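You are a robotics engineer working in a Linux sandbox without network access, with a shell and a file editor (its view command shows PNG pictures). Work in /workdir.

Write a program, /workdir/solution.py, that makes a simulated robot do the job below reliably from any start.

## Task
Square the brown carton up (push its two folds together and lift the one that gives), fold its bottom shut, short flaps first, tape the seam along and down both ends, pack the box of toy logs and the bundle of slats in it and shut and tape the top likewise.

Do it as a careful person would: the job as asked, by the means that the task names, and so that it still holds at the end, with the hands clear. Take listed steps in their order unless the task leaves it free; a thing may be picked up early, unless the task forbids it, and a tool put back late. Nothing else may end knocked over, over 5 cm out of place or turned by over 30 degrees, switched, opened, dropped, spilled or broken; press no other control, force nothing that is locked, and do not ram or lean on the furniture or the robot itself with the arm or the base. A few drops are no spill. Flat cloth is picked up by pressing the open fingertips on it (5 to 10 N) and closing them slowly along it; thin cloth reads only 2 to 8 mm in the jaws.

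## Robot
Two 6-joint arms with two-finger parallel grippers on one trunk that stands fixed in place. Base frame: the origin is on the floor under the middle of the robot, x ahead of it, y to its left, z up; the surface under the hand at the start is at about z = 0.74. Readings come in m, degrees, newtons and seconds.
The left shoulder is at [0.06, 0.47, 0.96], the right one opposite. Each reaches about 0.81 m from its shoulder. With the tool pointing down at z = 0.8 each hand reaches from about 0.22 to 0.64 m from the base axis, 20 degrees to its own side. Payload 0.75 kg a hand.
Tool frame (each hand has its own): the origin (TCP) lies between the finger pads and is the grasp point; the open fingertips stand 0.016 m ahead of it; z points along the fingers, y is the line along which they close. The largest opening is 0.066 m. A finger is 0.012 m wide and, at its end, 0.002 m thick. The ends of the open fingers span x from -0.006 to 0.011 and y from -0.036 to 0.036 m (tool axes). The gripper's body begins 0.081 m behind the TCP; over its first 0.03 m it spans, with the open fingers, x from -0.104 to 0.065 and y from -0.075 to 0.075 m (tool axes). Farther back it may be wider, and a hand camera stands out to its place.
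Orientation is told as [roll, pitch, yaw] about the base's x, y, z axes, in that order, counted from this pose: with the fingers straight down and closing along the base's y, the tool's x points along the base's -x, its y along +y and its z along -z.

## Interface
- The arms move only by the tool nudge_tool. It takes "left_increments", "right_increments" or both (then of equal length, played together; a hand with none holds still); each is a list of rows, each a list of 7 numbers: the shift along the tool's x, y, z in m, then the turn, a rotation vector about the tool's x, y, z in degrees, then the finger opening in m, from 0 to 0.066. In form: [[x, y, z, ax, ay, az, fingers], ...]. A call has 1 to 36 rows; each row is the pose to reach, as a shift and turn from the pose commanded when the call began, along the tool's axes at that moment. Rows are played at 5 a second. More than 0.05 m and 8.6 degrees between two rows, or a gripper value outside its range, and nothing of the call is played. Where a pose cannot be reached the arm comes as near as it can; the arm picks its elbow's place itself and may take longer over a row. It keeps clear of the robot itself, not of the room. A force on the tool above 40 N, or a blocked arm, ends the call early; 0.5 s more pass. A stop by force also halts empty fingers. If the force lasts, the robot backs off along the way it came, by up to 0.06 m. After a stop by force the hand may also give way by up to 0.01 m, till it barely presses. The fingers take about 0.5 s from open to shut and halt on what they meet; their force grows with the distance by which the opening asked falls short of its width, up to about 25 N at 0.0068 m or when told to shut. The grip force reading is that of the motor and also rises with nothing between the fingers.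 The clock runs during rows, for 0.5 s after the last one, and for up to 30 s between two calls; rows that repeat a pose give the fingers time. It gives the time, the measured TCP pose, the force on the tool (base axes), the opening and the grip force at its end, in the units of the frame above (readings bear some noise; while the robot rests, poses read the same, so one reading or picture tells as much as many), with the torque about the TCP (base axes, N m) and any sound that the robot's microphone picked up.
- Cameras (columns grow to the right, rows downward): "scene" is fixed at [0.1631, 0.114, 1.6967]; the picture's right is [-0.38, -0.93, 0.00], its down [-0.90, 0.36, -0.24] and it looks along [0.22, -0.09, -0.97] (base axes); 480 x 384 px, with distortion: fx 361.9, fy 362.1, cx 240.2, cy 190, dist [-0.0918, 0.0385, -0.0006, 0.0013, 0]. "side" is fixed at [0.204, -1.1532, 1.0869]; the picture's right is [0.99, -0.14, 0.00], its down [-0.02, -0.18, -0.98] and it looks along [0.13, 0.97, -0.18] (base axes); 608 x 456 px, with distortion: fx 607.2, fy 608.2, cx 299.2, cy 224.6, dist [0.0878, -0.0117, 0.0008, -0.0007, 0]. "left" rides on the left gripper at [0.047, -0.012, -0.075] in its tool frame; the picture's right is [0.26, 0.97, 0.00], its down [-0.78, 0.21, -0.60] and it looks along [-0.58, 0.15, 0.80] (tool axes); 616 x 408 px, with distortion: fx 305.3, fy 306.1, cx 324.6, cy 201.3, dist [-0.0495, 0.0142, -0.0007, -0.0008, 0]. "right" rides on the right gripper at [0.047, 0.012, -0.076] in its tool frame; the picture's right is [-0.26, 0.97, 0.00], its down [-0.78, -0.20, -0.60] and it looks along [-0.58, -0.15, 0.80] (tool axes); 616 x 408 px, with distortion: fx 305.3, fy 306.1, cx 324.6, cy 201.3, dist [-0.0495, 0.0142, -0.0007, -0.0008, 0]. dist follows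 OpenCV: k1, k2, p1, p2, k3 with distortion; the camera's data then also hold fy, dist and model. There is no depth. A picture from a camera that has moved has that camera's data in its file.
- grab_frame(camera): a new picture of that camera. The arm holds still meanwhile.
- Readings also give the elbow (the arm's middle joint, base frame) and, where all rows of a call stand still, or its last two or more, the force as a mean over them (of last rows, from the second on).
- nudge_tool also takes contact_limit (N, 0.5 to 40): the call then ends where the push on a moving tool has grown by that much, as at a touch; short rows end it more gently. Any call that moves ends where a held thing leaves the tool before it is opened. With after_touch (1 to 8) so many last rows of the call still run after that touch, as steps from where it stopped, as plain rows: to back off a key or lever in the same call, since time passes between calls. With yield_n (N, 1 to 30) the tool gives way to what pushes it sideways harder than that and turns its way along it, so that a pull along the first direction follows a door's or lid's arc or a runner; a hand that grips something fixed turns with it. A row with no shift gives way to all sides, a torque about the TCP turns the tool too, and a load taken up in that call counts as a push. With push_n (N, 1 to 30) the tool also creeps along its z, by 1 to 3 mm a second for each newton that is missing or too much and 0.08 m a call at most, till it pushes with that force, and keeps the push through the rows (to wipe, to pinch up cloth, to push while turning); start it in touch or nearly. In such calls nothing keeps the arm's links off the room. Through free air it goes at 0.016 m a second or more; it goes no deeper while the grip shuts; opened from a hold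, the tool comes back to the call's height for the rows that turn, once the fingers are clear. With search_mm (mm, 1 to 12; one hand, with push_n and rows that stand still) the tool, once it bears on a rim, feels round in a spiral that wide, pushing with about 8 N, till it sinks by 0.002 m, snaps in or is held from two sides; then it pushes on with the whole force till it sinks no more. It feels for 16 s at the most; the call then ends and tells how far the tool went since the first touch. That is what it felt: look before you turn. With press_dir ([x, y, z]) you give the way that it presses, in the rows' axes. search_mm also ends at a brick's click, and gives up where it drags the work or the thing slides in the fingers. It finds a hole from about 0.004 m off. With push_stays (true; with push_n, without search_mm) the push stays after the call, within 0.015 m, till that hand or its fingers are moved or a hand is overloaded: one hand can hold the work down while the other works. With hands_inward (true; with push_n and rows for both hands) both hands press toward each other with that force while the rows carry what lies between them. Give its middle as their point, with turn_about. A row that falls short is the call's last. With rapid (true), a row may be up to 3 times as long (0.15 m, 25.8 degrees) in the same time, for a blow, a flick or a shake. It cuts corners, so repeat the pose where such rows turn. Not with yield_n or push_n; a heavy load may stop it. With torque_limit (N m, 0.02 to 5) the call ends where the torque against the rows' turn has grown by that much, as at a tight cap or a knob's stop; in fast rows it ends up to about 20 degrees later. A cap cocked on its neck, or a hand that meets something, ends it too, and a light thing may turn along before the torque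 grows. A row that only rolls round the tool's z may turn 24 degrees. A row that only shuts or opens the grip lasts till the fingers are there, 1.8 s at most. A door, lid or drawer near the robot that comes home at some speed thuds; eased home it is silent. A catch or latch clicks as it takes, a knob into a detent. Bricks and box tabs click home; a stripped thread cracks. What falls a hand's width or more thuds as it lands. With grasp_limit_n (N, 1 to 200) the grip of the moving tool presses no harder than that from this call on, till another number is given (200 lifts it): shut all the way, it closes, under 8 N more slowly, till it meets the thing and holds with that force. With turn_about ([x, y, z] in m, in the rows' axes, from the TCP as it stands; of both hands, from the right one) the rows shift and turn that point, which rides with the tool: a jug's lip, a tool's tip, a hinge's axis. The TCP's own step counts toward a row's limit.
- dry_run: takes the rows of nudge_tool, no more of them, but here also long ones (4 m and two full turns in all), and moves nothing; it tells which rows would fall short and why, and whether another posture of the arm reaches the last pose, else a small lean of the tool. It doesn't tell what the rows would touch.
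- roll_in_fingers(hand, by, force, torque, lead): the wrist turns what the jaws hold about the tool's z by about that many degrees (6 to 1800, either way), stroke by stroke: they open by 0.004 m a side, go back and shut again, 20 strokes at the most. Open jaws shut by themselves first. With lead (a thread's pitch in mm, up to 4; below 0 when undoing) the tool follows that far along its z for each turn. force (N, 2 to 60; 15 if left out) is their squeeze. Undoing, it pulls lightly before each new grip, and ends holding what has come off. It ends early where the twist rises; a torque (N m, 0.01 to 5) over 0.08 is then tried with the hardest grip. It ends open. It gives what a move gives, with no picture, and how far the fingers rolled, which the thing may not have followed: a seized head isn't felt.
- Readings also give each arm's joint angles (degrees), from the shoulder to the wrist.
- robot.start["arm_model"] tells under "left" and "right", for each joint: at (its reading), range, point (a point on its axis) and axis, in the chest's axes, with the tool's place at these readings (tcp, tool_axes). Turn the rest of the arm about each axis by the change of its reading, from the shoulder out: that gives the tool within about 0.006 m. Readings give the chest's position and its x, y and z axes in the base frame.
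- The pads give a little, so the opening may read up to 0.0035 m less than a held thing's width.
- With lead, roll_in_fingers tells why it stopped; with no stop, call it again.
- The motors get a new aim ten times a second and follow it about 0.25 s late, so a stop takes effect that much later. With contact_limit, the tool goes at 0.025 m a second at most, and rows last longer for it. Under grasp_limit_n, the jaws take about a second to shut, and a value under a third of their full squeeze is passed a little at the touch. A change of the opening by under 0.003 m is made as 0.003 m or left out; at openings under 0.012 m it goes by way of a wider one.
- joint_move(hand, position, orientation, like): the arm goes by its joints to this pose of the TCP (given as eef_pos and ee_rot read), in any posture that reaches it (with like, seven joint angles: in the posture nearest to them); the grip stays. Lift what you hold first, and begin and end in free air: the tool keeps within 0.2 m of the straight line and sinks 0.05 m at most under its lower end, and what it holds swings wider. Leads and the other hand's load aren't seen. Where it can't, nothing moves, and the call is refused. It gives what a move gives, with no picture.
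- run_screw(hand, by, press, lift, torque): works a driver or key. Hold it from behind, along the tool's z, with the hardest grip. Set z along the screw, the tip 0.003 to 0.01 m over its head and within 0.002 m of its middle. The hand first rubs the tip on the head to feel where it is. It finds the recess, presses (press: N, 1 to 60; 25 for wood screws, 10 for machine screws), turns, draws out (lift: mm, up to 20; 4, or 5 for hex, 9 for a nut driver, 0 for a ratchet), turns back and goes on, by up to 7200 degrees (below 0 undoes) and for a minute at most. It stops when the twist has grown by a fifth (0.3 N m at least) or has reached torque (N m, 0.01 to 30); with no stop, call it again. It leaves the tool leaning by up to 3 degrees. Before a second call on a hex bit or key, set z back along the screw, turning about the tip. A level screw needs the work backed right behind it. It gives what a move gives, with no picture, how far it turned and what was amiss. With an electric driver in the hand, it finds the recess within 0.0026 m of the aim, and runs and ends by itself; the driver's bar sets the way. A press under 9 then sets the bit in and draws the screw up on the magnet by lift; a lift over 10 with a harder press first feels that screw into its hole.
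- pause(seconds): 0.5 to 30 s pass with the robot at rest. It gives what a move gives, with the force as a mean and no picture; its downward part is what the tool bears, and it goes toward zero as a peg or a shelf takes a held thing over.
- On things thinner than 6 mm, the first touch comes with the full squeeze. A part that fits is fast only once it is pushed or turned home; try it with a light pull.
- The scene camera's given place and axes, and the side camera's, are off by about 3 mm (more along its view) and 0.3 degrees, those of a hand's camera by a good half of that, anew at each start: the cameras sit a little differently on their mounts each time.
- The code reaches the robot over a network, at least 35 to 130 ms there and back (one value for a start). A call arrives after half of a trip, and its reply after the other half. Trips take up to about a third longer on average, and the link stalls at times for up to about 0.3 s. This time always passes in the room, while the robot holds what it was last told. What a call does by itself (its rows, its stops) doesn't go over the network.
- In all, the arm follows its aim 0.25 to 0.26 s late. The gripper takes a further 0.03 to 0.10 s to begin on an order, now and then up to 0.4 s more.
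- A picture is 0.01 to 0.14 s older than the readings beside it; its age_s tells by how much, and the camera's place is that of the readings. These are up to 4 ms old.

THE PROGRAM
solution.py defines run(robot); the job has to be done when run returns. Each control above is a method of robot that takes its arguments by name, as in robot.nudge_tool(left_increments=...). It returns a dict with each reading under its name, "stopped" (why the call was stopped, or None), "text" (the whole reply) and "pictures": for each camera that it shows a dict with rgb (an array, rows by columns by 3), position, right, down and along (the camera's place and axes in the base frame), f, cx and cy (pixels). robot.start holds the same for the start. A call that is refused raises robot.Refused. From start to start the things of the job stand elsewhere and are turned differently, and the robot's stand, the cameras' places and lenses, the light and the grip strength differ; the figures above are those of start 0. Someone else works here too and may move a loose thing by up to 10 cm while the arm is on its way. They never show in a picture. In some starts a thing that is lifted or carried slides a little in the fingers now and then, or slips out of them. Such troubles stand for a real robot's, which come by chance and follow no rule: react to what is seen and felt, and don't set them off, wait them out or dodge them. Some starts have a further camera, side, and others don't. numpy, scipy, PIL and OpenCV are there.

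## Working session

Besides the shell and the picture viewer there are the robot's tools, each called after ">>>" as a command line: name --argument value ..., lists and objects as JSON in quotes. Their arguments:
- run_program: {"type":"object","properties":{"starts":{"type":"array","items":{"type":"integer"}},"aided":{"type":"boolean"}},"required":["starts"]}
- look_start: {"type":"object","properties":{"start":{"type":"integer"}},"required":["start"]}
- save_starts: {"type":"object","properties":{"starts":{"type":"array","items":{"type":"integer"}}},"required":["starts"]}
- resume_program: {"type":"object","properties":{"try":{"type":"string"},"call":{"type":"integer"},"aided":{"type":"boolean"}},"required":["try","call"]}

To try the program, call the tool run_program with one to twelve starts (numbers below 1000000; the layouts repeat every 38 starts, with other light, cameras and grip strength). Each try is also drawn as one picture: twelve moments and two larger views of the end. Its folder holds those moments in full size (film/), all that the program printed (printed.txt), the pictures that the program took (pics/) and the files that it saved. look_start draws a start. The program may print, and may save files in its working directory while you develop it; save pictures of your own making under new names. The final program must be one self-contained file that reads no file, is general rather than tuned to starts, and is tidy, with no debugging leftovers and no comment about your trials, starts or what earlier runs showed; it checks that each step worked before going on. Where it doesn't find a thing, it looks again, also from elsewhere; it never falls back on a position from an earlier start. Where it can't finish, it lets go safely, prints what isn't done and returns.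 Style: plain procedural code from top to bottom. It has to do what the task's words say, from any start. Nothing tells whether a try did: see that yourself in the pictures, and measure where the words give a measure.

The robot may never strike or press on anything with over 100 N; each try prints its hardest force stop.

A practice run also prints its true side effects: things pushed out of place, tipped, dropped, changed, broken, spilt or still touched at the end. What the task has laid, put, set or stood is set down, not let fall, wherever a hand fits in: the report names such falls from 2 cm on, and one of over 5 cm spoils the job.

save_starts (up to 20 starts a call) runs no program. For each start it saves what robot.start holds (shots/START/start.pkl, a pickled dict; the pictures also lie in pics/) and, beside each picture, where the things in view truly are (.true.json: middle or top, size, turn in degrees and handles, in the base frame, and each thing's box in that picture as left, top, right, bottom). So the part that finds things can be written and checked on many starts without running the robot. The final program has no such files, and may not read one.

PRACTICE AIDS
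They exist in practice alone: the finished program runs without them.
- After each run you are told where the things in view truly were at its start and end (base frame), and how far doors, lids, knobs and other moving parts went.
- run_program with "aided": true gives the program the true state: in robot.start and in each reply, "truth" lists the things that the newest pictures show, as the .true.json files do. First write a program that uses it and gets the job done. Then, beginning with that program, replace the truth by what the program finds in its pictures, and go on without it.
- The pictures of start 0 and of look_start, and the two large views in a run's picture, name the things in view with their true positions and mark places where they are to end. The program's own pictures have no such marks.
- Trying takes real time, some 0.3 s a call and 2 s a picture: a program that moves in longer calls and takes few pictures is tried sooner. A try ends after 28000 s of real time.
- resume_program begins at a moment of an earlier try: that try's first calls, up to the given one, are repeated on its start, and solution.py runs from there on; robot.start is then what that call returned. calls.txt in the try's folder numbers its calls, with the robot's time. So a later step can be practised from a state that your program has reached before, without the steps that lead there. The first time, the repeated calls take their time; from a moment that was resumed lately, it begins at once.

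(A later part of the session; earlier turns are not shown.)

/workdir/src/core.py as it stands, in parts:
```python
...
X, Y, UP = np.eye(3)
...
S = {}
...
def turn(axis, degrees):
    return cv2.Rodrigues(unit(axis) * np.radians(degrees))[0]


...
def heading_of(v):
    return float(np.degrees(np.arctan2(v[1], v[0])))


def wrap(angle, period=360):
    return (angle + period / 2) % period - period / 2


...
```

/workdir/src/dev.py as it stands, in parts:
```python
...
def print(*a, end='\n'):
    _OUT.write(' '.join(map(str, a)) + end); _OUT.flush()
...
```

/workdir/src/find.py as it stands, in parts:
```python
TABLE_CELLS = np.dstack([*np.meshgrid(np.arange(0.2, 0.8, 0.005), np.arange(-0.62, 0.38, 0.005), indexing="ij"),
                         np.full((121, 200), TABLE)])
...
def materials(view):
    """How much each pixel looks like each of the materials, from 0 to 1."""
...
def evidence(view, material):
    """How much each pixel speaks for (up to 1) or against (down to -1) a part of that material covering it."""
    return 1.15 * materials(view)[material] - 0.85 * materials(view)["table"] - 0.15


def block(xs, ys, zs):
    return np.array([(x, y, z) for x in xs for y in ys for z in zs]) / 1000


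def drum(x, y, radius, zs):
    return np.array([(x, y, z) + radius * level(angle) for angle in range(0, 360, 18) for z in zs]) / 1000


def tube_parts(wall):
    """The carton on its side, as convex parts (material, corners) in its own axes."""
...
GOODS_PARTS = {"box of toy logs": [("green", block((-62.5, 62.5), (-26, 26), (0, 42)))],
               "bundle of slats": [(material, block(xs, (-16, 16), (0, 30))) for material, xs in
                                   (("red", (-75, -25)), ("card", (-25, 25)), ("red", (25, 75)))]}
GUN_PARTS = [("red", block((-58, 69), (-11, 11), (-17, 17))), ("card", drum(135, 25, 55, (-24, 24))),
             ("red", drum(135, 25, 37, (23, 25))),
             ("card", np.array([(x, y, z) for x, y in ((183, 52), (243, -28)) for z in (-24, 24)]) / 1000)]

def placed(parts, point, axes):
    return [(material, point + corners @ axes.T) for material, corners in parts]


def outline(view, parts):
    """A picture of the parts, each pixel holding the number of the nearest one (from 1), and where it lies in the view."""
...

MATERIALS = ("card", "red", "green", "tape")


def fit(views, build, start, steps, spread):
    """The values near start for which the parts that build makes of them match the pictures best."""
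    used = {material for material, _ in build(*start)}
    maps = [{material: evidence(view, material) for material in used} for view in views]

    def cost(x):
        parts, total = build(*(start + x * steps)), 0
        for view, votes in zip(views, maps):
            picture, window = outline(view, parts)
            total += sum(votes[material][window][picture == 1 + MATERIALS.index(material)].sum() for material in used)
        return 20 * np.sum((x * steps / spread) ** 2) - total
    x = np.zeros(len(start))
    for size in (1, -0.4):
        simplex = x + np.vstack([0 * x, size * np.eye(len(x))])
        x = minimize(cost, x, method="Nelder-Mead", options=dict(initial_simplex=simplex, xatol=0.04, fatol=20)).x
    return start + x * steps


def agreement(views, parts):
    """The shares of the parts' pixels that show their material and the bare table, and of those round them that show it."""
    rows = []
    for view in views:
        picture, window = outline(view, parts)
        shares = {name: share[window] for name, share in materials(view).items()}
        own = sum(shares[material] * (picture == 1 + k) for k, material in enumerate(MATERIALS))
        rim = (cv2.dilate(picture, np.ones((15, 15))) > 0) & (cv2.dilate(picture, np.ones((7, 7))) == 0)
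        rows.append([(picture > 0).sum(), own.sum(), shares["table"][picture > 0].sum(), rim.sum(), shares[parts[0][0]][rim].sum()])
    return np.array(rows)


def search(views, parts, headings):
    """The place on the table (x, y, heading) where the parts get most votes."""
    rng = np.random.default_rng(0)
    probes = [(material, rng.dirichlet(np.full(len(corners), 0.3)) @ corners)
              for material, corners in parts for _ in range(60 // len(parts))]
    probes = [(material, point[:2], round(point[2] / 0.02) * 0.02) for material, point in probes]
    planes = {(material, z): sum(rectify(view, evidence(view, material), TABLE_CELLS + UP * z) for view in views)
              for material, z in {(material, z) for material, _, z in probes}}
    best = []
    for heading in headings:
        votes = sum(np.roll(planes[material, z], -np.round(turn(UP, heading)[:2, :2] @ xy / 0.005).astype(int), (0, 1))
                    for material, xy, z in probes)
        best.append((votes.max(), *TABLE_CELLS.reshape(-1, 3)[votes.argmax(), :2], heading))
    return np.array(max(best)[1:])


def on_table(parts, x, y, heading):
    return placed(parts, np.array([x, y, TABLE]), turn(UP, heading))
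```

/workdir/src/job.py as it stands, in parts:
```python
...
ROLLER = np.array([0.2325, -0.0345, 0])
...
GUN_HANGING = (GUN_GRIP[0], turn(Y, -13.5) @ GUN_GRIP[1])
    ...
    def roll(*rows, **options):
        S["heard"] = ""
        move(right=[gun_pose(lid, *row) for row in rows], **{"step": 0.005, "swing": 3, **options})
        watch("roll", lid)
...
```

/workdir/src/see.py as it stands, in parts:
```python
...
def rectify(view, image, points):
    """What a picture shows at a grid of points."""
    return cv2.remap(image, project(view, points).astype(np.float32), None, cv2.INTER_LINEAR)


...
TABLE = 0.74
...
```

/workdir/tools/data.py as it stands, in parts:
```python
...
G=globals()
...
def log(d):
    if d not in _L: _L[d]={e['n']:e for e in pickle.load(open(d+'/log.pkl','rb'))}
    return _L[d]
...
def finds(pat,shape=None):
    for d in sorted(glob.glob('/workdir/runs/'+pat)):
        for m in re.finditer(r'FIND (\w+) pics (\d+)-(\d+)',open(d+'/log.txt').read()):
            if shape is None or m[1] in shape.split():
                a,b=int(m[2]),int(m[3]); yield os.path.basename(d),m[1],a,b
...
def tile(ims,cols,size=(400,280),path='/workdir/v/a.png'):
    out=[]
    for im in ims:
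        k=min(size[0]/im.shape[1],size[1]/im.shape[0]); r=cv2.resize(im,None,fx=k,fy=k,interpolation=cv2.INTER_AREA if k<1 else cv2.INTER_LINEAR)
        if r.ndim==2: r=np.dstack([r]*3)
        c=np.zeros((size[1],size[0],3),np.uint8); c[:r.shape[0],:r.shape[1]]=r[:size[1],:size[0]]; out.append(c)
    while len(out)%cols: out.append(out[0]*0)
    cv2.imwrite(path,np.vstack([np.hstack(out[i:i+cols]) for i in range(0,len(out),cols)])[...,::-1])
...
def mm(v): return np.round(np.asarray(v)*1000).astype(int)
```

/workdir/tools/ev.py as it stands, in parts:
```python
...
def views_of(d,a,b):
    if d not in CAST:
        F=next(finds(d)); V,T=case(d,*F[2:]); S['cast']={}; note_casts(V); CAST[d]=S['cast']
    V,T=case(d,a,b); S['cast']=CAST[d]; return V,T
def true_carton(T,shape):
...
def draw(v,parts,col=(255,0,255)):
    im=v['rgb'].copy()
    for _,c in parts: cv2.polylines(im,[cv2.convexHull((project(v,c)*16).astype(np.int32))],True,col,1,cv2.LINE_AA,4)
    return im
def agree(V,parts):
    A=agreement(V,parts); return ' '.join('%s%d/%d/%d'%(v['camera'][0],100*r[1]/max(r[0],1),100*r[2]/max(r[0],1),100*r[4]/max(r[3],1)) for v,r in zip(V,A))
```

```bash
cat /tmp/b.txt | tr -s ' ' | sed 's/coarse/c/; s/\[ /[/g; s/\. / /g; s/\.\]/]/g'
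```

```text
0 standing 63 surv c [-10 -3] 1 fit [-20 45] -3.4 [91 31 -6 57] [26 nan 0 0] s94/3/46 l95/3/23 r56/19/34 0.4s
0 standing 69 hover c [-25 2] -8 fit [117 -110] 36.4 [86 94 -18 77] [26 0 0 0] s49/23/38 l13/40/8 r41/6/20 0.4s
0 standing 81 surv c [-10 -3] 1 fit [-20 50] -3.3 [92 72 -6 56] [26 nan nan 0] s94/3/38 l96/2/19 r54/19/36 0.3s
0 standing 87 hover c [-25 7] -8 fit [31 -31] 4.2 [52 49 27 -34] [26 0 0 0] s77/13/44 l32/24/16 r32/13/5 0.4s
0 standing 99 surv c [-10 -3] 1 fit [6 -22] 7.1 [89 65 13 27] [26 nan nan 0] s96/1/51 l81/12/51 r70/12/40 0.4s
0 standing 105 hover c [-25 2] -8 fit [167 -51] 37.9 [65 84 -22 81] [26 0 0 0] s38/14/47 l55/3/0 r39/8/15 0.6s
0 standing 117 surv c [-10 -3] 1 fit [-20 49] -2.7 [92 63 -6 57] [26 nan nan 0] s94/3/39 l95/2/19 r55/18/36 0.4s
10 standing 64 surv c [-33 53] 3 fit [-5 -64] 1.3 [87 88 87 71] [2 nan 0 -0] s76/18/51 l63/25/43 r92/5/21 0.4s
18 standing 63 surv c [10 -1] -3 fit [6 -3] -0.9 [80 1 2 3] [76 0 0 -0] s73/2/0 l89/2/0 r88/1/0 0.3s
18 standing 68 hover c [10 -6] -3 fit [0 -2] -0.5 [76 1 -4 1] [76 0 0 -0] s84/4/0 l93/1/3 r93/0/0 0.4s
18 sealed 90 surv c [11 -1] -2 fit [4 -2] 0.3 [93 86 93 91] [92 90 90 90] s73/2/0 r88/0/2 0.2s
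18 sealed 144 surv c [14 -1] -2 fit [4 -3] -0.1 [94 82 101 95] [92 90 90 90] s64/2/0 l93/1/4 r90/0/1 0.3s
18 sealed 151 hover c [-1 4] 7 fit [2 0] 1.7 [90 95 101 86] [92 90 90 90] s82/1/0 l83/1/0 r93/0/0 0.3s
18 open 169 hover c [4 -19] -3 fit [2 1] 0.6 [87 -2 1 4] [92 1 1 -0] s75/1/0 l90/0/0 r85/0/5 0.4s
18 open 181 hover c [4 -19] -3 fit [0 2] 0.4 [86 -1 0 3] [92 1 1 -0] s76/0/0 l91/0/0 r84/0/6 0.5s
18 open 193 hover c [4 -19] -3 fit [1 1] 0.4 [86 -2 1 4] [92 1 1 -0] s77/0/0 l91/0/0 r84/0/7 0.4s
28 standing 63 surv c [-15 8] 7 fit [-2 -38] 19.5 [84 45 23 51] [25 nan 0 -0] s91/6/45 l76/17/35 r84/5/40 0.3s
28 standing 69 hover c [-40 -42] 7 fit [-40 -41] -5.8 [94 64 8 -13] [25 0 0 0] s90/6/27 l18/22/8 r25/15/11 0.4s
28 standing 81 surv c [-15 8] 7 fit [0 -35] 21.1 [84 45 25 51] [25 nan 0 -0] s91/7/47 l77/16/34 r84/5/35 0.3s
28 standing 87 hover c [-40 -37] 7 fit [-39 -22] -4.2 [100 59 15 -26] [25 0 0 0] s91/4/27 l19/23/5 r25/15/14 0.4s
28 standing 99 surv c [-15 8] 7 fit [-1 -35] 20.7 [86 45 24 52] [25 nan 0 -0] s91/6/46 l77/16/34 r83/5/35 0.3s
28 standing 105 hover c [-40 -37] 7 fit [-37 -24] -4.3 [102 54 15 -26] [25 0 0 0] s90/5/27 l18/23/5 r26/15/15 0.4s
28 standing 117 surv c [-15 8] 7 fit [-2 -35] 19.6 [86 48 25 51] [25 nan 0 -0] s92/6/46 l77/16/35 r83/6/38 0.3s
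32 standing 63 surv c [0 -4] 0 fit [-3 -2] -0.1 [80 2 0 1] [78 1 0 0] s84/2/0 l93/1/4 r95/1/4 0.3s
32 standing 68 hover c [0 -4] 0 fit [-1 -8] -1.1 [85 3 -3 5] [78 1 0 0] s75/3/0 l92/2/7 r93/0/4 0.3s
32 sealed 90 surv c [-3 -7] 1 fit [-1 0] 0.1 [94 78 70 94] [92 90 90 90] s58/0/0 r94/0/9 0.2s
32 sealed 144 surv c [4 -7] 0 fit [-3 -2] -0.0 [93 79 93 92] [92 90 90 90] s69/1/0 l94/0/6 r95/0/15 0.3s
32 sealed 151 hover c [-6 -7] 0 fit [-3 -4] 1.0 [91 89 87 86] [92 90 90 90] s64/1/0 l75/0/0 r93/0/1 0.3s
32 open 169 hover c [0 0] -3 fit [-1 -2] 0.8 [92 -2 -1 4] [92 1 1 0] s90/0/0 l87/0/0 r92/0/14 0.4s
32 splayed 178 surv c [4 -6] -1 fit [-2 0] -0.2 [90 -20 -15 -1] [92 -16 -17 0] s93/1/0 l87/1/0 r97/0/7 0.3s
32 splayed 198 surv c [5 -6] -1 fit [-3 1] -0.7 [89 -20 -15 0] [92 -16 -17 0] s79/1/0 l80/1/0 r92/0/7 0.3s
32 splayed 218 surv c [0 -6] -1 fit [-3 1] -0.7 [89 -19 -16 0] [92 -16 -17 0] s80/1/0 l78/1/0 r91/0/6 0.3s
32 splayed 224 hover c [-5 -12] 8 fit [-3 -1] 0.5 [92 -23 -17 0] [92 -16 -17 0] s78/1/0 l91/1/11 r96/0/6 0.4s
32 splayed 236 surv c [6 -8] 0 fit [-4 -1] 0.4 [89 -16 -15 -4] [92 -16 -17 0] s81/1/0 l84/0/6 r87/0/12 0.3s
32 splayed 241 hover c [-4 -13] -9 fit [-6 -3] -1.1 [86 -17 -14 -1] [92 -16 -17 0] s79/1/0 l91/1/8 r95/0/13 0.4s
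32 shut 263 surv c [0 -5] 0 fit [-3 -2] 0.7 [88 93 90 93] [92 90 90 90] s61/0/0 r96/0/0 0.2s
32 shut 315 surv c [-1 -10] 0 fit [-3 -1] 0.1 [88 85 84 94] [92 90 90 90] s67/0/0 l94/0/0 r96/0/0 0.3s
33 standing 63 surv c [-2 8] 0 fit [-1 4] -0.8 [84 1 1 2] [79 0 0 -0] s87/3/0 l84/2/0 r85/1/0 0.3s
33 standing 68 hover c [-2 8] 0 fit [-3 1] 0.3 [80 2 -2 3] [79 0 0 -0] s80/1/0 l92/1/4 r92/1/1 0.4s
33 sealed 90 surv c [9 3] -6 fit [-4 4] 0.0 [93 90 96 98] [92 90 90 90] s58/0/0 r86/0/0 0.2s
33 sealed 144 surv c [4 0] 3 fit [-2 3] 0.1 [93 83 90 99] [92 90 90 90] s84/1/0 l89/1/4 r87/0/0 0.3s
33 sealed 151 hover c [-1 0] 3 fit [-4 2] 1.5 [91 96 92 87] [92 90 90 90] s83/1/0 l93/0/1 r93/0/0 0.3s
33 open 169 hover c [7 4] -3 fit [-3 3] 1.4 [92 1 0 0] [92 1 0 -0] s93/2/0 l88/0/0 r86/0/6 0.4s
33 splayed 178 surv c [3 1] 0 fit [-2 5] 0.5 [90 -18 -15 -1] [92 -17 -18 -0] s94/2/0 l86/2/5 r95/0/0 0.3s
33 splayed 206 surv c [3 -1] 0 fit [-3 4] 0.1 [89 -18 -16 0] [92 -17 -18 -0] s81/2/0 l78/2/4 r91/1/0 0.3s
33 splayed 234 surv c [3 -1] 0 fit [-2 5] 0.5 [89 -18 -15 0] [92 -17 -18 -0] s84/2/0 l77/2/4 r91/1/0 0.3s
33 splayed 240 hover c [8 -1] -1 fit [-6 0] -0.6 [93 -15 -19 1] [92 -17 -18 -0] s82/2/0 l93/0/4 r95/0/7 0.4s
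33 splayed 252 surv c [18 -3] -10 fit [-5 2] 1.1 [87 -14 -19 -2] [92 -17 -18 -0] s84/1/0 l78/1/4 r80/1/1 0.3s
33 splayed 257 hover c [3 -3] -10 fit [-3 -3] -0.7 [90 -12 -16 4] [92 -17 -18 -0] s85/1/0 l93/0/6 r93/0/13 0.4s
33 shut 279 surv c [-8 6] 1 fit [-4 4] 0.2 [89 88 89 95] [92 90 90 90] s59/0/0 r86/0/0 0.2s
33 shut 331 surv c [-2 -4] 0 fit [-1 2] 0.2 [89 105 56 103] [92 52 51 88] s92/0/0 l93/1/2 r91/2/5 0.3s
4 standing 78 surv c [9 -1] -1 fit [3 -1] -0.5 [82 2 1 3] [78 0 0 0] s84/3/0 l89/1/0 r84/2/1 0.3s
4 standing 83 hover c [9 -6] -1 fit [1 -5] 0.4 [85 4 -2 6] [78 0 0 0] s76/6/0 l91/2/7 r93/0/5 0.3s
4 sealed 105 surv c [4 0] 0 fit [1 1] 0.2 [93 84 89 95] [92 90 90 90] s72/0/0 r87/0/3 0.2s
4 sealed 159 surv c [6 -3] 0 fit [1 0] 0.1 [94 81 69 104] [92 90 90 90] s81/1/0 l92/1/4 r86/0/1 0.4s
4 sealed 166 hover c [6 -3] 0 fit [1 -1] 0.1 [91 93 91 91] [92 90 90 90] s80/0/0 l88/0/0 r92/0/0 0.3s
4 open 184 hover c [0 -9] -3 fit [0 0] 1.9 [91 1 0 1] [92 1 0 -0] s93/2/0 l88/0/0 r87/0/10 0.4s
4 splayed 241 surv c [6 -7] 0 fit [1 -1] 0.6 [88 -16 -16 1] [92 -16 -17 -0] s84/1/0 l84/1/5 r91/1/1 0.3s
4 splayed 247 hover c [5 -2] -1 fit [1 0] -1.6 [92 -16 -15 3] [92 -16 -17 -0] s83/1/0 l89/1/1 r96/0/4 0.3s
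5 standing 63 surv c [-18 6] 7 fit [-14 -39] 13.0 [84 67 -9 59] [26 nan 0 -0] s89/7/47 l81/12/31 r81/11/31 0.4s
5 standing 69 hover c [-23 -14] -2 fit [-24 -1] 14.8 [144 55 -34 8] [26 0 0 0] s89/4/52 l34/25/7 r31/12/13 0.5s
5 standing 81 surv c [-18 6] 7 fit [-8 -35] 14.1 [89 67 -2 51] [26 nan 0 -0] s91/6/52 l82/10/37 r82/10/35 0.3s
5 standing 87 hover c [-23 -14] -2 fit [-11 40] 16.7 [152 99 -27 28] [26 0 0 0] s85/2/56 l48/19/5 r35/15/8 0.5s
5 standing 99 surv c [-18 16] 7 fit [-12 -39] 12.4 [84 60 -7 58] [26 nan 0 -0] s89/7/48 l80/12/31 r82/10/33 0.3s
5 standing 105 hover c [-23 -14] -2 fit [16 -36] 4.2 [57 66 25 -109] [26 0 0 0] s79/9/40 l38/25/6 r38/19/3 0.5s
5 standing 117 surv c [-18 6] 7 fit [-12 -39] 13.6 [82 61 -6 51] [26 nan 0 -0] s90/6/50 l81/11/33 r82/11/33 0.3s
6 standing 63 surv c [-9 14] 0 fit [-3 -1] 4.9 [90 12 -5 31] [26 nan 0 -0] s78/0/51 l84/9/44 r63/16/42 0.3s
6 standing 69 hover c [41 -21] 59 fit [118 25] 62.5 [113 -100 -54 -10] [26 0 0 0] s50/0/49 l27/11/0 r31/6/13 0.4s
6 standing 81 surv c [-9 14] 0 fit [-3 3] 4.1 [91 7 -4 32] [26 nan 0 -0] s78/0/52 l84/9/44 r62/17/43 0.3s
6 standing 87 hover c [6 -6] -50 fit [178 -16] -96.0 [46 -40 -110 101] [26 0 0 0] s54/0/50 l32/18/0 r37/2/14 0.5s
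6 standing 99 surv c [-9 14] 0 fit [-6 14] 2.8 [89 6 -7 17] [26 nan 0 -0] s78/0/54 l82/9/44 r55/16/42 0.3s
6 standing 105 hover c [-4 -1] -50 fit [81 32] -122.2 [129 -19 -138 18] [26 0 0 0] s54/1/54 l62/11/17 r29/7/26 0.6s
6 standing 117 surv c [-9 14] 0 fit [-4 10] 4.3 [91 6 -6 20] [26 nan 0 -0] s78/0/53 l83/9/43 r57/16/42 0.3s
9 standing 78 surv c [10 0] -11 fit [1 -1] -1.3 [81 1 1 3] [77 1 0 0] s87/2/0 l88/2/0 r80/2/3 0.3s
9 standing 83 hover c [0 -5] -11 fit [-2 -3] 0.2 [76 2 -4 3] [77 1 0 0] s88/1/0 l92/1/5 r91/1/5 0.3s
9 sealed 105 surv c [12 -8] 1 fit [0 1] -0.3 [94 92 85 95] [92 90 90 90] s81/1/0 r83/1/3 0.2s
9 sealed 155 surv c [7 -1] 1 fit [-1 1] -0.5 [93 91 86 93] [92 90 90 90] s96/1/0 l92/1/4 r84/1/2 0.2s
9 sealed 162 hover c [2 -1] 1 fit [-4 1] 1.0 [90 97 88 87] [92 90 90 90] s95/1/0 l90/0/0 r94/0/0 0.3s
9 open 180 hover c [-1 -5] -4 fit [-2 0] 1.1 [90 0 0 1] [92 0 -0 0] s93/1/0 l86/0/0 r84/0/1 0.3s
9 splayed 189 surv c [4 -6] -2 fit [2 1] -0.7 [88 -19 -16 0] [92 -16 -17 0] s94/1/0 l90/1/2 r93/1/4 0.3s
```

```bash
cd /workdir && python3 - <<'E'
s=open('src/find.py').read()
a=s.index('def fit(views'); b=s.index('def agreement')
s=s[:a]+'''def fit(views, build, starts, steps, spread):
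    """The values for which the parts that build makes of them match the pictures best, sought from the best starts."""
    used = {material for material, _ in build(*starts[0])}
    maps = [{material: evidence(view, material) for material in used} for view in views]

    def cost(x, start):
        parts, total = build(*(start + x * steps)), 0
        for view, votes in zip(views, maps):
            picture, window = outline(view, parts)
            total += sum(votes[material][window][picture == 1 + MATERIALS.index(material)].sum() for material in used)
        return 20 * np.sum((x * steps / spread) ** 2) - total
    results, steps = [], np.array(steps, float)
    for start in sorted(starts, key=lambda start: cost(0, start))[:3]:
        x = np.zeros(len(start))
        for size in (1, -0.4):
            simplex = x + np.vstack([0 * x, size * np.eye(len(x))])
            x = minimize(cost, x, (start,), "Nelder-Mead", options=dict(initial_simplex=simplex, xatol=0.04, fatol=20)).x
        results.append((cost(x, start), start + x * steps))
    return min(results, key=lambda result: result[0])[1]


'''+s[b:]
s=s.replace('''        best.append((votes.max(), *TABLE_CELLS.reshape(-1, 3)[votes.argmax(), :2], heading))
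    return np.array(max(best)[1:])''','''        best.append((*TABLE_CELLS.reshape(-1, 3)[votes.argmax(), :2], heading))
    return best''').replace('"""The place on the table (x, y, heading) where the parts get most votes."""','"""For each heading, the place on the table (x, y, heading) where the parts get most votes."""')
s=s.replace('''def on_table(parts, x, y, heading):
    return placed(parts, np.array([x, y, TABLE]), turn(UP, heading))''','''def on_table(parts, x, y, heading):
    return placed(parts, np.array([x, y, TABLE]), turn(UP, heading))''')
open('src/find.py','w').write(s)
E
cat > tools/ev2.py <<'E'
from ev import *
P={**GOODS_PARTS,'red tape gun':placed(GUN_PARTS,UP*0.029,np.eye(3))}
def one(d,V,T,name,tag):
    t=T[name]; c=np.array(t['handles'][0] if 'gun' in name else t['centre']); t0=time.time(); per=360 if 'gun' in name else 180
    build=lambda x,y,h:on_table(P[name],x,y,h)
    x=fit(V,build,search(V,P[name],range(0,per,10)),[.008,.008,5],[1,1,1000])
    e=turn(UP,-t['yaw'])[:2,:2]@(x[:2]-c[:2]) if 'gun' in name else x[:2]-c[:2]
    print(d[9:],name[-5:],tag,mm(e),'%.1f'%wrap(x[2]-t['yaw'],per),agree(V,build(*x)),'%.1fs'%(time.time()-t0))
for name in P:
  seen=set()
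  for d,s,a,b in finds('067_*','flat'):
    if d in seen: continue
    seen.add(d); V,T=views_of(d,a,b); one(d,V,T,name,'surv')
    L=log('/workdir/runs/'+d)
    for n,e in L.items():
        if n>40 and e['name']=='grab_frame' and n+1 in L and L[n+1]['name']=='grab_frame' and L[n-1]['name']!='grab_frame' and L.get(n+2,{}).get('name')!='grab_frame':
            V,T=views_of(d,n,n+1)
            if [v['camera'] for v in V]==(['right','scene'] if 'gun' in name else ['left','scene']) and T[name]['centre'][2]<.775 and abs(T[name]['centre'][1])>.1 and T[name]['centre'][1]*(1-2*('gun' in name))>0:
                if 'gun' in name or np.linalg.norm(S['at']['left'][0]-T[name]['centre'])<.13: one(d,V,T,name,f' {n}'); one(d,V[:1],T,name,f'  only')
E
cd tools; python3 ev2.py | tr -s ' ' | sed 's/\[ /[/g'
```

```text
0 logs surv [7 -3] -0.4 s87/3/0 l85/1/0 r86/7/0 0.1s
1 logs surv [10 -10] -3.3 s89/4/0 l87/2/0 r83/8/0 0.1s
10 logs surv [-1 -1] 0.6 s80/4/0 l84/3/0 r81/12/4 0.1s
15 logs surv [-3 3] -1.0 s87/2/0 l82/0/0 r82/7/0 0.1s
18 logs surv [3 -1] -0.9 s89/3/0 l80/4/0 r90/2/0 0.1s
28 logs surv [1 4] 0.9 s90/1/0 l80/6/0 r87/4/0 0.1s
32 logs surv [1 0] -1.0 s88/0/0 l83/4/0 r90/2/0 0.1s
32 logs 186 [2 -2] -0.3 l86/2/0 s80/1/0 0.1s
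32 logs only [2 -1] -0.2 l86/2/0 0.1s
33 logs surv [-2 2] 0.2 s89/4/0 l82/4/0 r81/8/0 0.1s
4 logs surv [2 -3] 0.2 s87/3/0 l83/3/0 r85/5/0 0.1s
5 logs surv [3 2] -0.1 s90/0/0 l82/1/0 r85/7/0 0.1s
6 logs surv [0 0] -0.0 s88/3/0 l69/0/0 r86/3/0 0.1s
9 logs surv [3 -1] -2.7 s80/0/0 l84/11/0 r60/2/0 0.1s
0 slats surv [6 -5] -0.8 s57/1/0 l95/0/0 r57/0/0 0.2s
1 slats surv [10 -16] -1.0 s89/0/0 l92/0/0 r81/5/0 0.2s
10 slats surv [-4 0] 0.6 s53/0/0 l91/0/0 r61/12/0 0.2s
15 slats surv [-1 3] 0.6 s52/0/0 l96/0/0 r52/7/0 0.2s
18 slats surv [5 -2] 0.5 s84/1/0 l94/0/0 r81/5/0 0.2s
28 slats surv [1 4] 0.4 s89/0/0 l92/1/0 r85/4/0 0.2s
32 slats surv [2 -3] -0.1 s84/0/0 l84/1/0 r88/0/0 0.2s
32 slats 206 [4 -4] -0.4 l95/0/0 s57/0/0 0.1s
32 slats only [4 -4] -0.5 l95/0/0 0.1s
33 slats surv [-2 1] 0.3 s91/1/0 l92/0/0 r76/3/0 0.2s
33 slats 222 [-4 5] -0.3 l98/0/0 s36/0/0 0.1s
33 slats only [-4 5] -0.4 l98/0/0 0.1s
4 slats surv [1 -2] 0.4 s87/2/0 l93/0/0 r44/1/0 0.2s
4 slats 229 [4 -4] -0.3 l99/0/0 s65/0/0 0.1s
4 slats only [4 -4] -0.4 l98/0/0 0.1s
5 slats surv [3 2] 0.3 s89/0/0 l92/0/0 r85/4/0 0.2s
6 slats surv [0 -3] 0.1 s80/1/0 l93/0/0 r46/0/0 0.2s
9 slats surv [0 -3] -0.7 s90/0/0 l93/0/0 r82/5/0 0.2s
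0 e gun surv [20 398] -111.8 s48/0/0 l48/0/0 r57/0/0 0.3s
1 e gun surv [24 412] -121.3 s47/0/0 l49/0/0 r56/0/0 0.3s
10 e gun surv [133 370] -121.9 s48/0/0 l48/0/0 r56/0/0 0.3s
15 e gun surv [-13 426] -80.2 s48/0/0 l49/0/0 r61/0/0 0.3s
18 e gun surv [60 557] -110.2 s58/6/0 l59/7/3 r68/7/2 0.3s
18 e gun 94 [4 -3] 0.8 r85/3/0 s19/17/0 0.2s
18 e gun only [4 -4] 0.9 r85/3/0 0.1s
28 e gun surv [86 525] -134.3 s57/5/0 l59/7/1 r65/8/0 0.3s
32 e gun surv [-22 38] 76.8 s53/17/3 l62/16/7 r63/0/0 0.3s
32 e gun 94 [-7 -5] 1.3 r81/3/0 s82/3/0 0.2s
32 e gun only [-7 -5] 1.2 r81/3/1 0.1s
32 e gun 267 [-6 -6] 0.4 r79/3/1 s80/3/0 0.2s
32 e gun only [-6 -6] 0.5 r79/3/1 0.2s
33 e gun surv [92 357] -126.0 s47/0/0 l50/0/0 r53/0/0 0.3s
33 e gun 94 [-4 1] 0.7 r85/4/0 s84/4/0 0.2s
33 e gun only [-4 1] 0.6 r85/4/0 0.1s
33 e gun 283 [-4 2] 1.3 r84/4/0 s84/3/0 0.2s
33 e gun only [-4 1] 1.2 r84/4/0 0.1s
4 e gun surv [142 45] 101.5 s59/0/8 l65/4/4 r61/0/0 0.3s
4 e gun 109 [-4 -1] 0.5 r86/4/0 s83/3/0 0.2s
4 e gun only [-5 -1] 0.6 r86/4/0 0.2s
5 e gun surv [199 373] -136.1 s46/0/0 l49/0/0 r55/0/0 0.3s
6 e gun surv [37 393] -114.2 s52/0/0 l49/0/0 r57/0/0 0.3s
9 e gun surv [125 26] 87.1 s59/1/10 l65/3/4 r60/0/1 0.3s
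9 e gun 109 [-5 -1] 0.1 r87/4/0 s78/5/0 0.2s
9 e gun only [-5 -1] 0.1 r87/4/0 0.2s
```

```bash
cd /workdir && python3 - <<'E'
s=open('src/find.py').read()
a=s.index('def search(views'); b=s.index('def on_table')
s=s[:a]+'''def search(views, parts, headings):
    """For the best of the headings, the place on the table (x, y, heading) where each of the parts gets most votes."""
    rng, planes, probes, best = np.random.default_rng(0), {}, [], []
    for material, corners in parts:
        points = rng.dirichlet(np.full(len(corners), 2 / len(corners)), 60 // len(parts)) @ corners
        probes.append([(point[:2], (material, round(point[2] / 0.02) * 0.02)) for point in points])
    for material, z in {key for part in probes for _, key in part}:
        planes[material, z] = sum(rectify(view, evidence(view, material), TABLE_CELLS + UP * z) for view in views)
    for heading in headings:
        to_cells = turn(UP, heading)[:2, :2] / 0.005
        votes = [np.mean([np.roll(planes[key], -np.round(to_cells @ xy).astype(int), (0, 1)) for xy, key in part], axis=0)
                 for part in probes]
        votes = np.mean(votes, axis=0) + np.min(votes, axis=0)
        best.append((votes.max(), *TABLE_CELLS.reshape(-1, 3)[votes.argmax(), :2], heading))
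    return np.array(sorted(best, reverse=True))[:4, 1:]


'''+s[b:]
s=s.replace('''    return 1.15 * materials(view)[material] - 0.85 * materials(view)["table"] - 0.15''','''    shares = materials(view)
    others = sum(shares[name] for name in MATERIALS if name != material)
    return 1.15 * shares[material] - 0.85 * shares["table"] - 0.35 * np.minimum(others, 1) - 0.15''')
s=s.replace('MATERIALS = ("card", "red", "green", "tape")','MATERIALS = ("card", "red", "green")')
s=s.replace('block((-58, 69), (-11, 11), (-17, 17))), ("card", drum(135, 25, 55','block((-61, 66), (-12, 10), (-17, 17))), ("card", drum(132, 24, 55').replace('drum(135, 25, 37','drum(132, 24, 37').replace('((183, 52), (243, -28))','((180, 51), (240, -29))')
open('src/find.py','w').write(s)
E
cd tools; python3 ev2.py | tr -s ' ' | sed 's/\[ /[/g' | grep -v only | grep gun
cat > ev3.py <<'E'
from ev import *
seen=set()
for d,s,a,b in finds('067_*','flat'):
    V,T=views_of(d,a,b); t=true_carton(T,s); o=''
    for v in V:
        x=fit([v],lambda x,y,h:on_table(tube_parts(2),x,y,h),[t[:3]],[.01,.01,5],[1,1,1000]); o+=f" {v['camera'][0]}{mm(x[:2]-t[:2])}{x[2]-t[2]:5.1f}"
    print(d[9:],a,o, '' if d in seen else open(f'/workdir/runs/{d}/log.txt').read().split('cal ')[1].split('\n')[0]); seen.add(d)
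E
python3 ev3.py | tr -s ' ' | sed 's/\[ /[/g'
```

```text
0 e gun surv [2 -3] 0.3 s84/3/0 l80/4/0 r0/0/0 0.2s
1 e gun surv [-8 -13] -1.6 s88/1/0 l81/3/0 r0/0/0 0.2s
10 e gun surv [0 3] 0.4 s83/2/0 l80/4/0 r0/0/0 0.2s
15 e gun surv [1 1] 0.5 s85/2/0 l82/4/0 r0/0/0 0.2s
18 e gun surv [2 -1] -1.6 s0/0/0 l82/2/0 r0/0/0 0.2s
18 e gun 94 [7 -2] 0.6 r85/2/0 s20/17/0 0.2s
28 e gun surv [1 5] 0.2 s82/4/0 l80/5/0 r0/0/0 0.2s
32 e gun surv [-1 -3] 0.3 s81/2/0 l81/3/0 r0/0/0 0.2s
32 e gun 94 [-4 -4] 1.3 r81/4/0 s82/3/0 0.2s
32 e gun 267 [-3 -5] 0.4 r79/3/1 s80/3/0 0.2s
33 e gun surv [0 3] -0.2 s84/2/0 l81/4/0 r0/0/0 0.2s
33 e gun 94 [-1 2] 0.7 r85/4/0 s84/4/0 0.2s
33 e gun 283 [-1 3] 1.2 r84/4/0 s84/3/0 0.2s
4 e gun surv [3 0] 0.2 s86/2/0 l80/4/0 r0/0/0 0.2s
4 e gun 109 [-1 0] 0.5 r86/4/0 s83/3/0 0.2s
5 e gun surv [4 1] 0.2 s85/2/0 l80/3/0 r0/0/0 0.2s
6 e gun surv [-4 -1] -0.7 s78/3/0 l80/2/0 r0/0/0 0.2s
9 e gun surv [-1 1] 0.2 s77/5/0 l81/3/0 r88/0/0 0.3s
9 e gun 109 [-2 0] 0.1 r87/4/0 s78/5/0 0.2s
0 27 s[4 -5] -0.7 l[5 -4] -0.7 r[2 -2] -1.2 0.15 36 [-0.1 -0.3 -0.1 1.8 -2. -0.7] [-1.6 -0. 0.1 2.5 1.2 -0.3] [694 -60 862]
0 32 s[4 -5] -0.7 l[6 -5] -0.4 r[2 -3] -1.0 
1 27 s[-2 -10] 0.2 l[3 -11] -1.6 r[2 -8] -1.0 0.18 36 [1.9 -0.5 0.3 -0.8 -5.7 -2. ] [-2.4 -0.4 0.3 2.6 1.9 4. ] [701 -147 813]
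1 32 s[-1 -9] 0.2 l[4 -8] -0.8 r[1 -8] -1.0 
10 27 s[2 0] 0.4 l[-3 0] 0.1 r[10 3] -0.4 0.15 36 [-1.3 0.4 -0.1 3.2 0. -0.8] [0.9 -0.3 0.3 -2.4 -1.9 2.4] [821 -124 855]
10 32 s[2 2] 0.2 l[-2 0] -1.2 r[8 -2] -0.3 
15 27 s[-2 2] 0.5 l[-2 2] 0.1 r[-1 4] 0.8 0.17 36 [0.9 -0.3 0.3 -3.6 1.1 -1.2] [2. -0.1 -0.3 -3.4 -0.8 1.3] [711 -24 866]
15 32 s[-5 2] 1.3 l[-4 4] 0.9 r[2 8] 0.0 
18 27 s[3 -2] -0.7 l[1 0] 0.3 r[8 -5] 0.1 0.16 36 [-0.2 -0.1 -0. 1. -1.6 3.7] [1.3 0. -0.2 -3.9 -1.1 -0.7] [752 -71 861]
18 32 s[3 -1] -0.3 l[1 -3] 0.2 r[2 -4] -0.1 
28 27 s[0 3] -0.1 l[1 1] 0.1 r[2 6] 0.3 0.13 36 [0.7 0.1 -0. -2.7 0.4 -0.9] [1.1 0. 0. -1.6 -1.7 1.5] [740 -119 859]
28 32 s[0 3] -0.1 l[0 1] -0.4 r[0 1] 0.2 
32 27 s[-1 -5] 0.3 l[0 -4] -0.4 r[-1 -3] -0.1 0.14 36 [1.6 -0.1 -0.1 -3.4 -1.1 0.6] [0. -0.1 -0.2 -0.9 0.9 1. ] [869 -61 858]
32 32 s[0 -4] 0.1 l[0 -6] -0.2 r[-2 -3] 0.0 
33 27 s[-1 3] -0.0 l[-2 0] 0.2 r[-2 2] -0.1 0.13 36 [-0.2 -0.1 -0. -0.2 1.7 -2.4] [0.7 -0.1 0.2 -0.6 -0.9 1.1] [760 -89 852]
33 32 s[-1 3] -0.1 l[-2 -3] 0.2 r[-5 2] 0.4 
4 27 s[5 -3] -0.4 l[1 -3] 0.2 r[4 -1] -0.5 0.14 36 [-1.6 -0.1 -0. 4.8 -0.6 -1.1] [-0.9 0.2 -0.3 1.4 0.1 2. ] [770 -128 859]
4 32 s[5 0] -0.2 l[2 0] 0.5 r[7 8] -0.8 
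4 42 s[5 -2] -0.4 l[2 -3] 0.1 r[4 -2] -0.7 
4 47 s[5 -2] -0.5 l[2 -4] -0.4 r[2 -2] -0.2 
5 27 s[3 1] 0.8 l[5 0] 0.6 r[-1 0] 0.6 0.14 36 [0.2 -0.1 -0.1 -0.8 -0.5 1.3] [-0.2 0.1 -0. 0.7 -1. 3.7] [736 -119 860]
5 32 s[3 2] 1.0 l[5 1] 0.4 r[-1 0] 0.7 
6 27 s[-3 -2] 0.1 l[-1 -2] 0.0 r[-1 -3] -0.0 0.14 36 [0.5 0.4 -0.2 -0.5 -0.6 -1.9] [0.1 0.3 0.1 -0.8 -0. -2.6] [646 -64 863]
6 32 s[-3 -2] 0.1 l[-2 -2] -0.0 r[-2 -3] -0.0 
9 27 s[1 -3] -0.2 l[-1 -4] 0.3 r[3 1] -0.2 0.14 36 [0.1 -0.2 0.1 0.4 -0.4 -0.7] [-1.1 -0.3 0.1 2.1 1. -0.3] [743 -33 863]
9 32 s[1 -1] 0.0 l[-1 -4] 0.1 r[4 3] -0.5 
9 42 s[2 -3] 0.2 l[0 -4] 0.2 r[4 0] 0.1 
9 47 s[3 -2] -0.1 l[0 -5] -0.1 r[3 -2] -0.0 
```

```bash
cd /workdir && cat > tools/ev4.py <<'E'
from ev import *
PARTS=GUN_PARTS+[("card",drum(232.5,-34.5,13,(-24,24)))]
ims=[]
def grip_of(along,off,z,piv,pry):
    return GUN_HANGING[0]+[along,off,z], (turn(UP,pry)@turn(Y,-piv)).T@GUN_HANGING[1]
for d in ('067_start32','067_start33','067_start4','067_start9','067_start18'):
    L=log('/workdir/runs/'+d)
    for n,e in L.items():
        if n>40 and e['name']=='grab_frame' and n+1 in L and L[n+1]['name']=='grab_frame' and L.get(n+2,{}).get('name')!='grab_frame' and 0.02<e['S']['width']['right']<0.032 and e['S']['load']['right'] is not None:
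            V,T=views_of(d,n,n+1)
            if [v['camera'] for v in V]!=['scene','right']: continue
            p,R=S['at']['right']; t=T['red tape gun']
            def pose(g): G=R@g[1].T; return p-G@g[0],G
            build=lambda *x:placed(PARTS,*pose(grip_of(*x)))
            G0=R@GUN_HANGING[1].T; hp=np.array(t['handles'][0]); dd=G0.T@(np.array(t['centre'])-hp); pry=heading_of(dd)-10.8; piv=np.degrees(np.arctan2(dd[2],dd[0]))
            Gt=G0@turn(UP,pry)@turn(Y,-piv); rt=hp+Gt@ROLLER
            o=f"{d[9:]} {n} true pry {pry:.1f} piv {piv:.1f} {mm(Gt.T@(p-hp)-GUN_HANGING[0])} nominal err {mm(Gt.T@(pose(GUN_HANGING)[0]+G0@ROLLER-rt))}"
            for nm,W in (('s',V[:1]),('r',V[1:]),('sr',V)):
                x=fit(W,build,[np.zeros(5)],[.005,.002,.003,3,2],[.01,.002,.004,5,1.5]); q,G=pose(grip_of(*x))
                o+=f" | {nm} {mm(Gt.T@(q+G@ROLLER-rt))}"+(f" {mm(x[:3])} {x[3]:.1f} {x[4]:.1f}" if nm=='r' else '')
                if nm=='r' and d[9:] in ('32','9') and n<150: ims.append(draw(V[1],build(*x)))
            print(o)
tile(ims[:8],4,(480,320))
E
cd tools; python3 ev4.py | tr -s ' ' | sed 's/\[ /[/g'
```

```text
32 103 true pry -0.1 piv 2.5 [-2 1 1] nominal err [-1 1 -7] | s [-1 2 3] | r [-1 8 -6] [1 0 -3] -0.4 2.2 | sr [-1 8 0]
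32 107 true pry -0.3 piv 1.9 [-2 -1 1] nominal err [-2 0 -6] | s [-2 0 7] | r [2 6 -10] [-2 -1 -1] -1.5 1.4 | sr [0 5 1]
32 123 true pry -1.5 piv 3.7 [2 4 -2] nominal err [3 9 -14] | s [6 12 4] | r [1 18 -48] [0 1 -5] -11.3 2.8 | sr [2 15 -34]
32 136 true pry -1.9 piv 2.2 [-1 -4 -1] nominal err [0 2 -9] | s [3 -2 -4] | r [-4 -5 -2] [4 1 -12] -1.5 -2.0 | sr [-3 -5 -6]
32 274 true pry -0.3 piv 1.4 [-3 0 1] nominal err [-3 1 -4] | s [-1 3 7] | r [0 9 -9] [-1 0 -4] -2.5 2.0 | sr [-3 6 3]
32 278 true pry -0.4 piv 1.6 [-3 0 1] nominal err [-2 1 -5] | s [0 1 8] | r [2 6 -10] [-3 0 0] -1.7 1.4 | sr [1 4 2]
32 294 true pry -2.2 piv 3.9 [0 3 -2] nominal err [1 11 -15] | s [5 13 4] | r [3 21 -44] [-2 0 -4] -9.3 2.8 | sr [3 19 -34]
32 307 true pry -2.1 piv 1.8 [-3 -4 -2] nominal err [-2 3 -8] | s [5 -5 -17] | r [-5 -6 0] [2 1 -11] -0.8 -2.4 | sr [-4 -5 -3]
33 103 true pry -0.7 piv 0.6 [-1 0 -3] nominal err [0 2 -5] | s [7 4 -3] | r [1 7 -28] [0 1 -3] -7.8 1.7 | sr [2 6 -8]
33 107 true pry -0.4 piv 0.2 [-1 -2 -4] nominal err [-1 0 -5] | s [5 -2 0] | r [7 7 -22] [-6 0 1] -4.6 2.2 | sr [5 6 -5]
33 123 true pry -2.6 piv 2.5 [-4 0 1] nominal err [-2 9 -8] | s [0 11 6] | r [0 15 -41] [-3 1 -1] -9.8 1.8 | sr [-1 9 -17]
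33 136 true pry -1.8 piv 0.6 [-3 2 -1] nominal err [-1 9 -3] | s [3 10 -3] | r [-4 6 6] [2 -1 -8] 0.3 -1.0 | sr [-3 7 3]
33 290 true pry -0.1 piv 0.5 [1 -1 -4] nominal err [1 -1 -5] | s [5 -1 -1] | r [-1 1 -4] [2 0 -5] -1.1 0.2 | sr [3 6 -6]
33 294 true pry -0.5 piv 0.9 [1 -1 -4] nominal err [1 1 -7] | s [5 0 -4] | r [7 6 -19] [-5 0 2] -2.7 1.5 | sr [5 4 -10]
33 310 true pry -2.2 piv 14.4 [-12 -1 -3] nominal err [-14 6 -52] | s [-1 2 -1] | r [4 17 -40] [-17 -9 9] 7.0 0.1 | sr [-3 4 -12]
33 323 true pry -2.9 piv 3.6 [-9 1 -8] nominal err [-8 11 -20] | s [4 13 -5] | r [-6 2 11] [-5 -1 -7] 7.1 -3.0 | sr [-4 4 6]
4 118 true pry -0.5 piv 1.0 [-3 3 0] nominal err [-2 5 -4] | s [2 5 2] | r [3 20 -37] [-4 2 0] -9.7 4.8 | sr [-1 9 -2]
4 122 true pry -0.2 piv 0.8 [-4 3 0] nominal err [-4 3 -3] | s [1 5 2] | r [-5 27 -68] [-3 4 -6] -20.3 8.4 | sr [-1 7 -2]
4 138 true pry -1.2 piv 2.5 [1 2 -5] nominal err [2 6 -13] | s [8 15 -1] | r [3 16 -46] [-2 0 -1] -9.8 2.6 | sr [2 11 -8]
4 151 true pry -0.3 piv 1.0 [0 -1 -1] nominal err [0 0 -4] | s [4 0 -7] | r [-5 -1 -2] [5 -2 -11] -2.8 -1.0 | sr [-4 -1 -7]
9 116 true pry -0.1 piv 1.4 [3 -2 2] nominal err [3 -2 -2] | s [-1 2 7] | r [0 6 -20] [4 -2 -1] -5.4 1.9 | sr [-5 0 2]
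9 120 true pry -0.3 piv 1.6 [3 -1 1] nominal err [4 0 -4] | s [3 6 8] | r [3 5 -23] [1 -2 2] -4.9 1.0 | sr [1 3 3]
9 136 true pry -1.3 piv 4.2 [5 -2 -1] nominal err [6 2 -16] | s [5 6 6] | r [-3 8 -40] [8 1 -5] -9.1 2.2 | sr [2 9 -9]
9 147 true pry -0.6 piv 1.2 [0 -2 -1] nominal err [1 0 -5] | s [2 3 -4] | r [-1 6 10] [3 -2 -16] -0.3 1.1 | sr [1 9 7]
18 103 true pry -0.4 piv -0.5 [-6 5 0] nominal err [-6 6 2] | s [1 6 -2] | r [-1 9 -7] [-4 1 0] -2.6 1.3 | sr [-2 9 -4]
18 107 true pry -0.1 piv -0.6 [-8 3 -1] nominal err [-8 3 1] | s [-3 1 2] | r [-2 30 -71] [-10 5 -6] -21.8 9.0 | sr [-2 6 -1]
18 123 true pry -2.3 piv 0.1 [-2 0 0] nominal err [-1 8 0] | s [3 10 2] | r [6 9 -34] [-8 1 0] -9.4 0.6 | sr [2 2 -8]
18 136 true pry -0.5 piv -1.0 [-3 0 2] nominal err [-2 2 5] | s [4 2 4] | r [0 -1 18] [-4 1 -5] 2.1 -0.5 | sr [0 -1 19]
```

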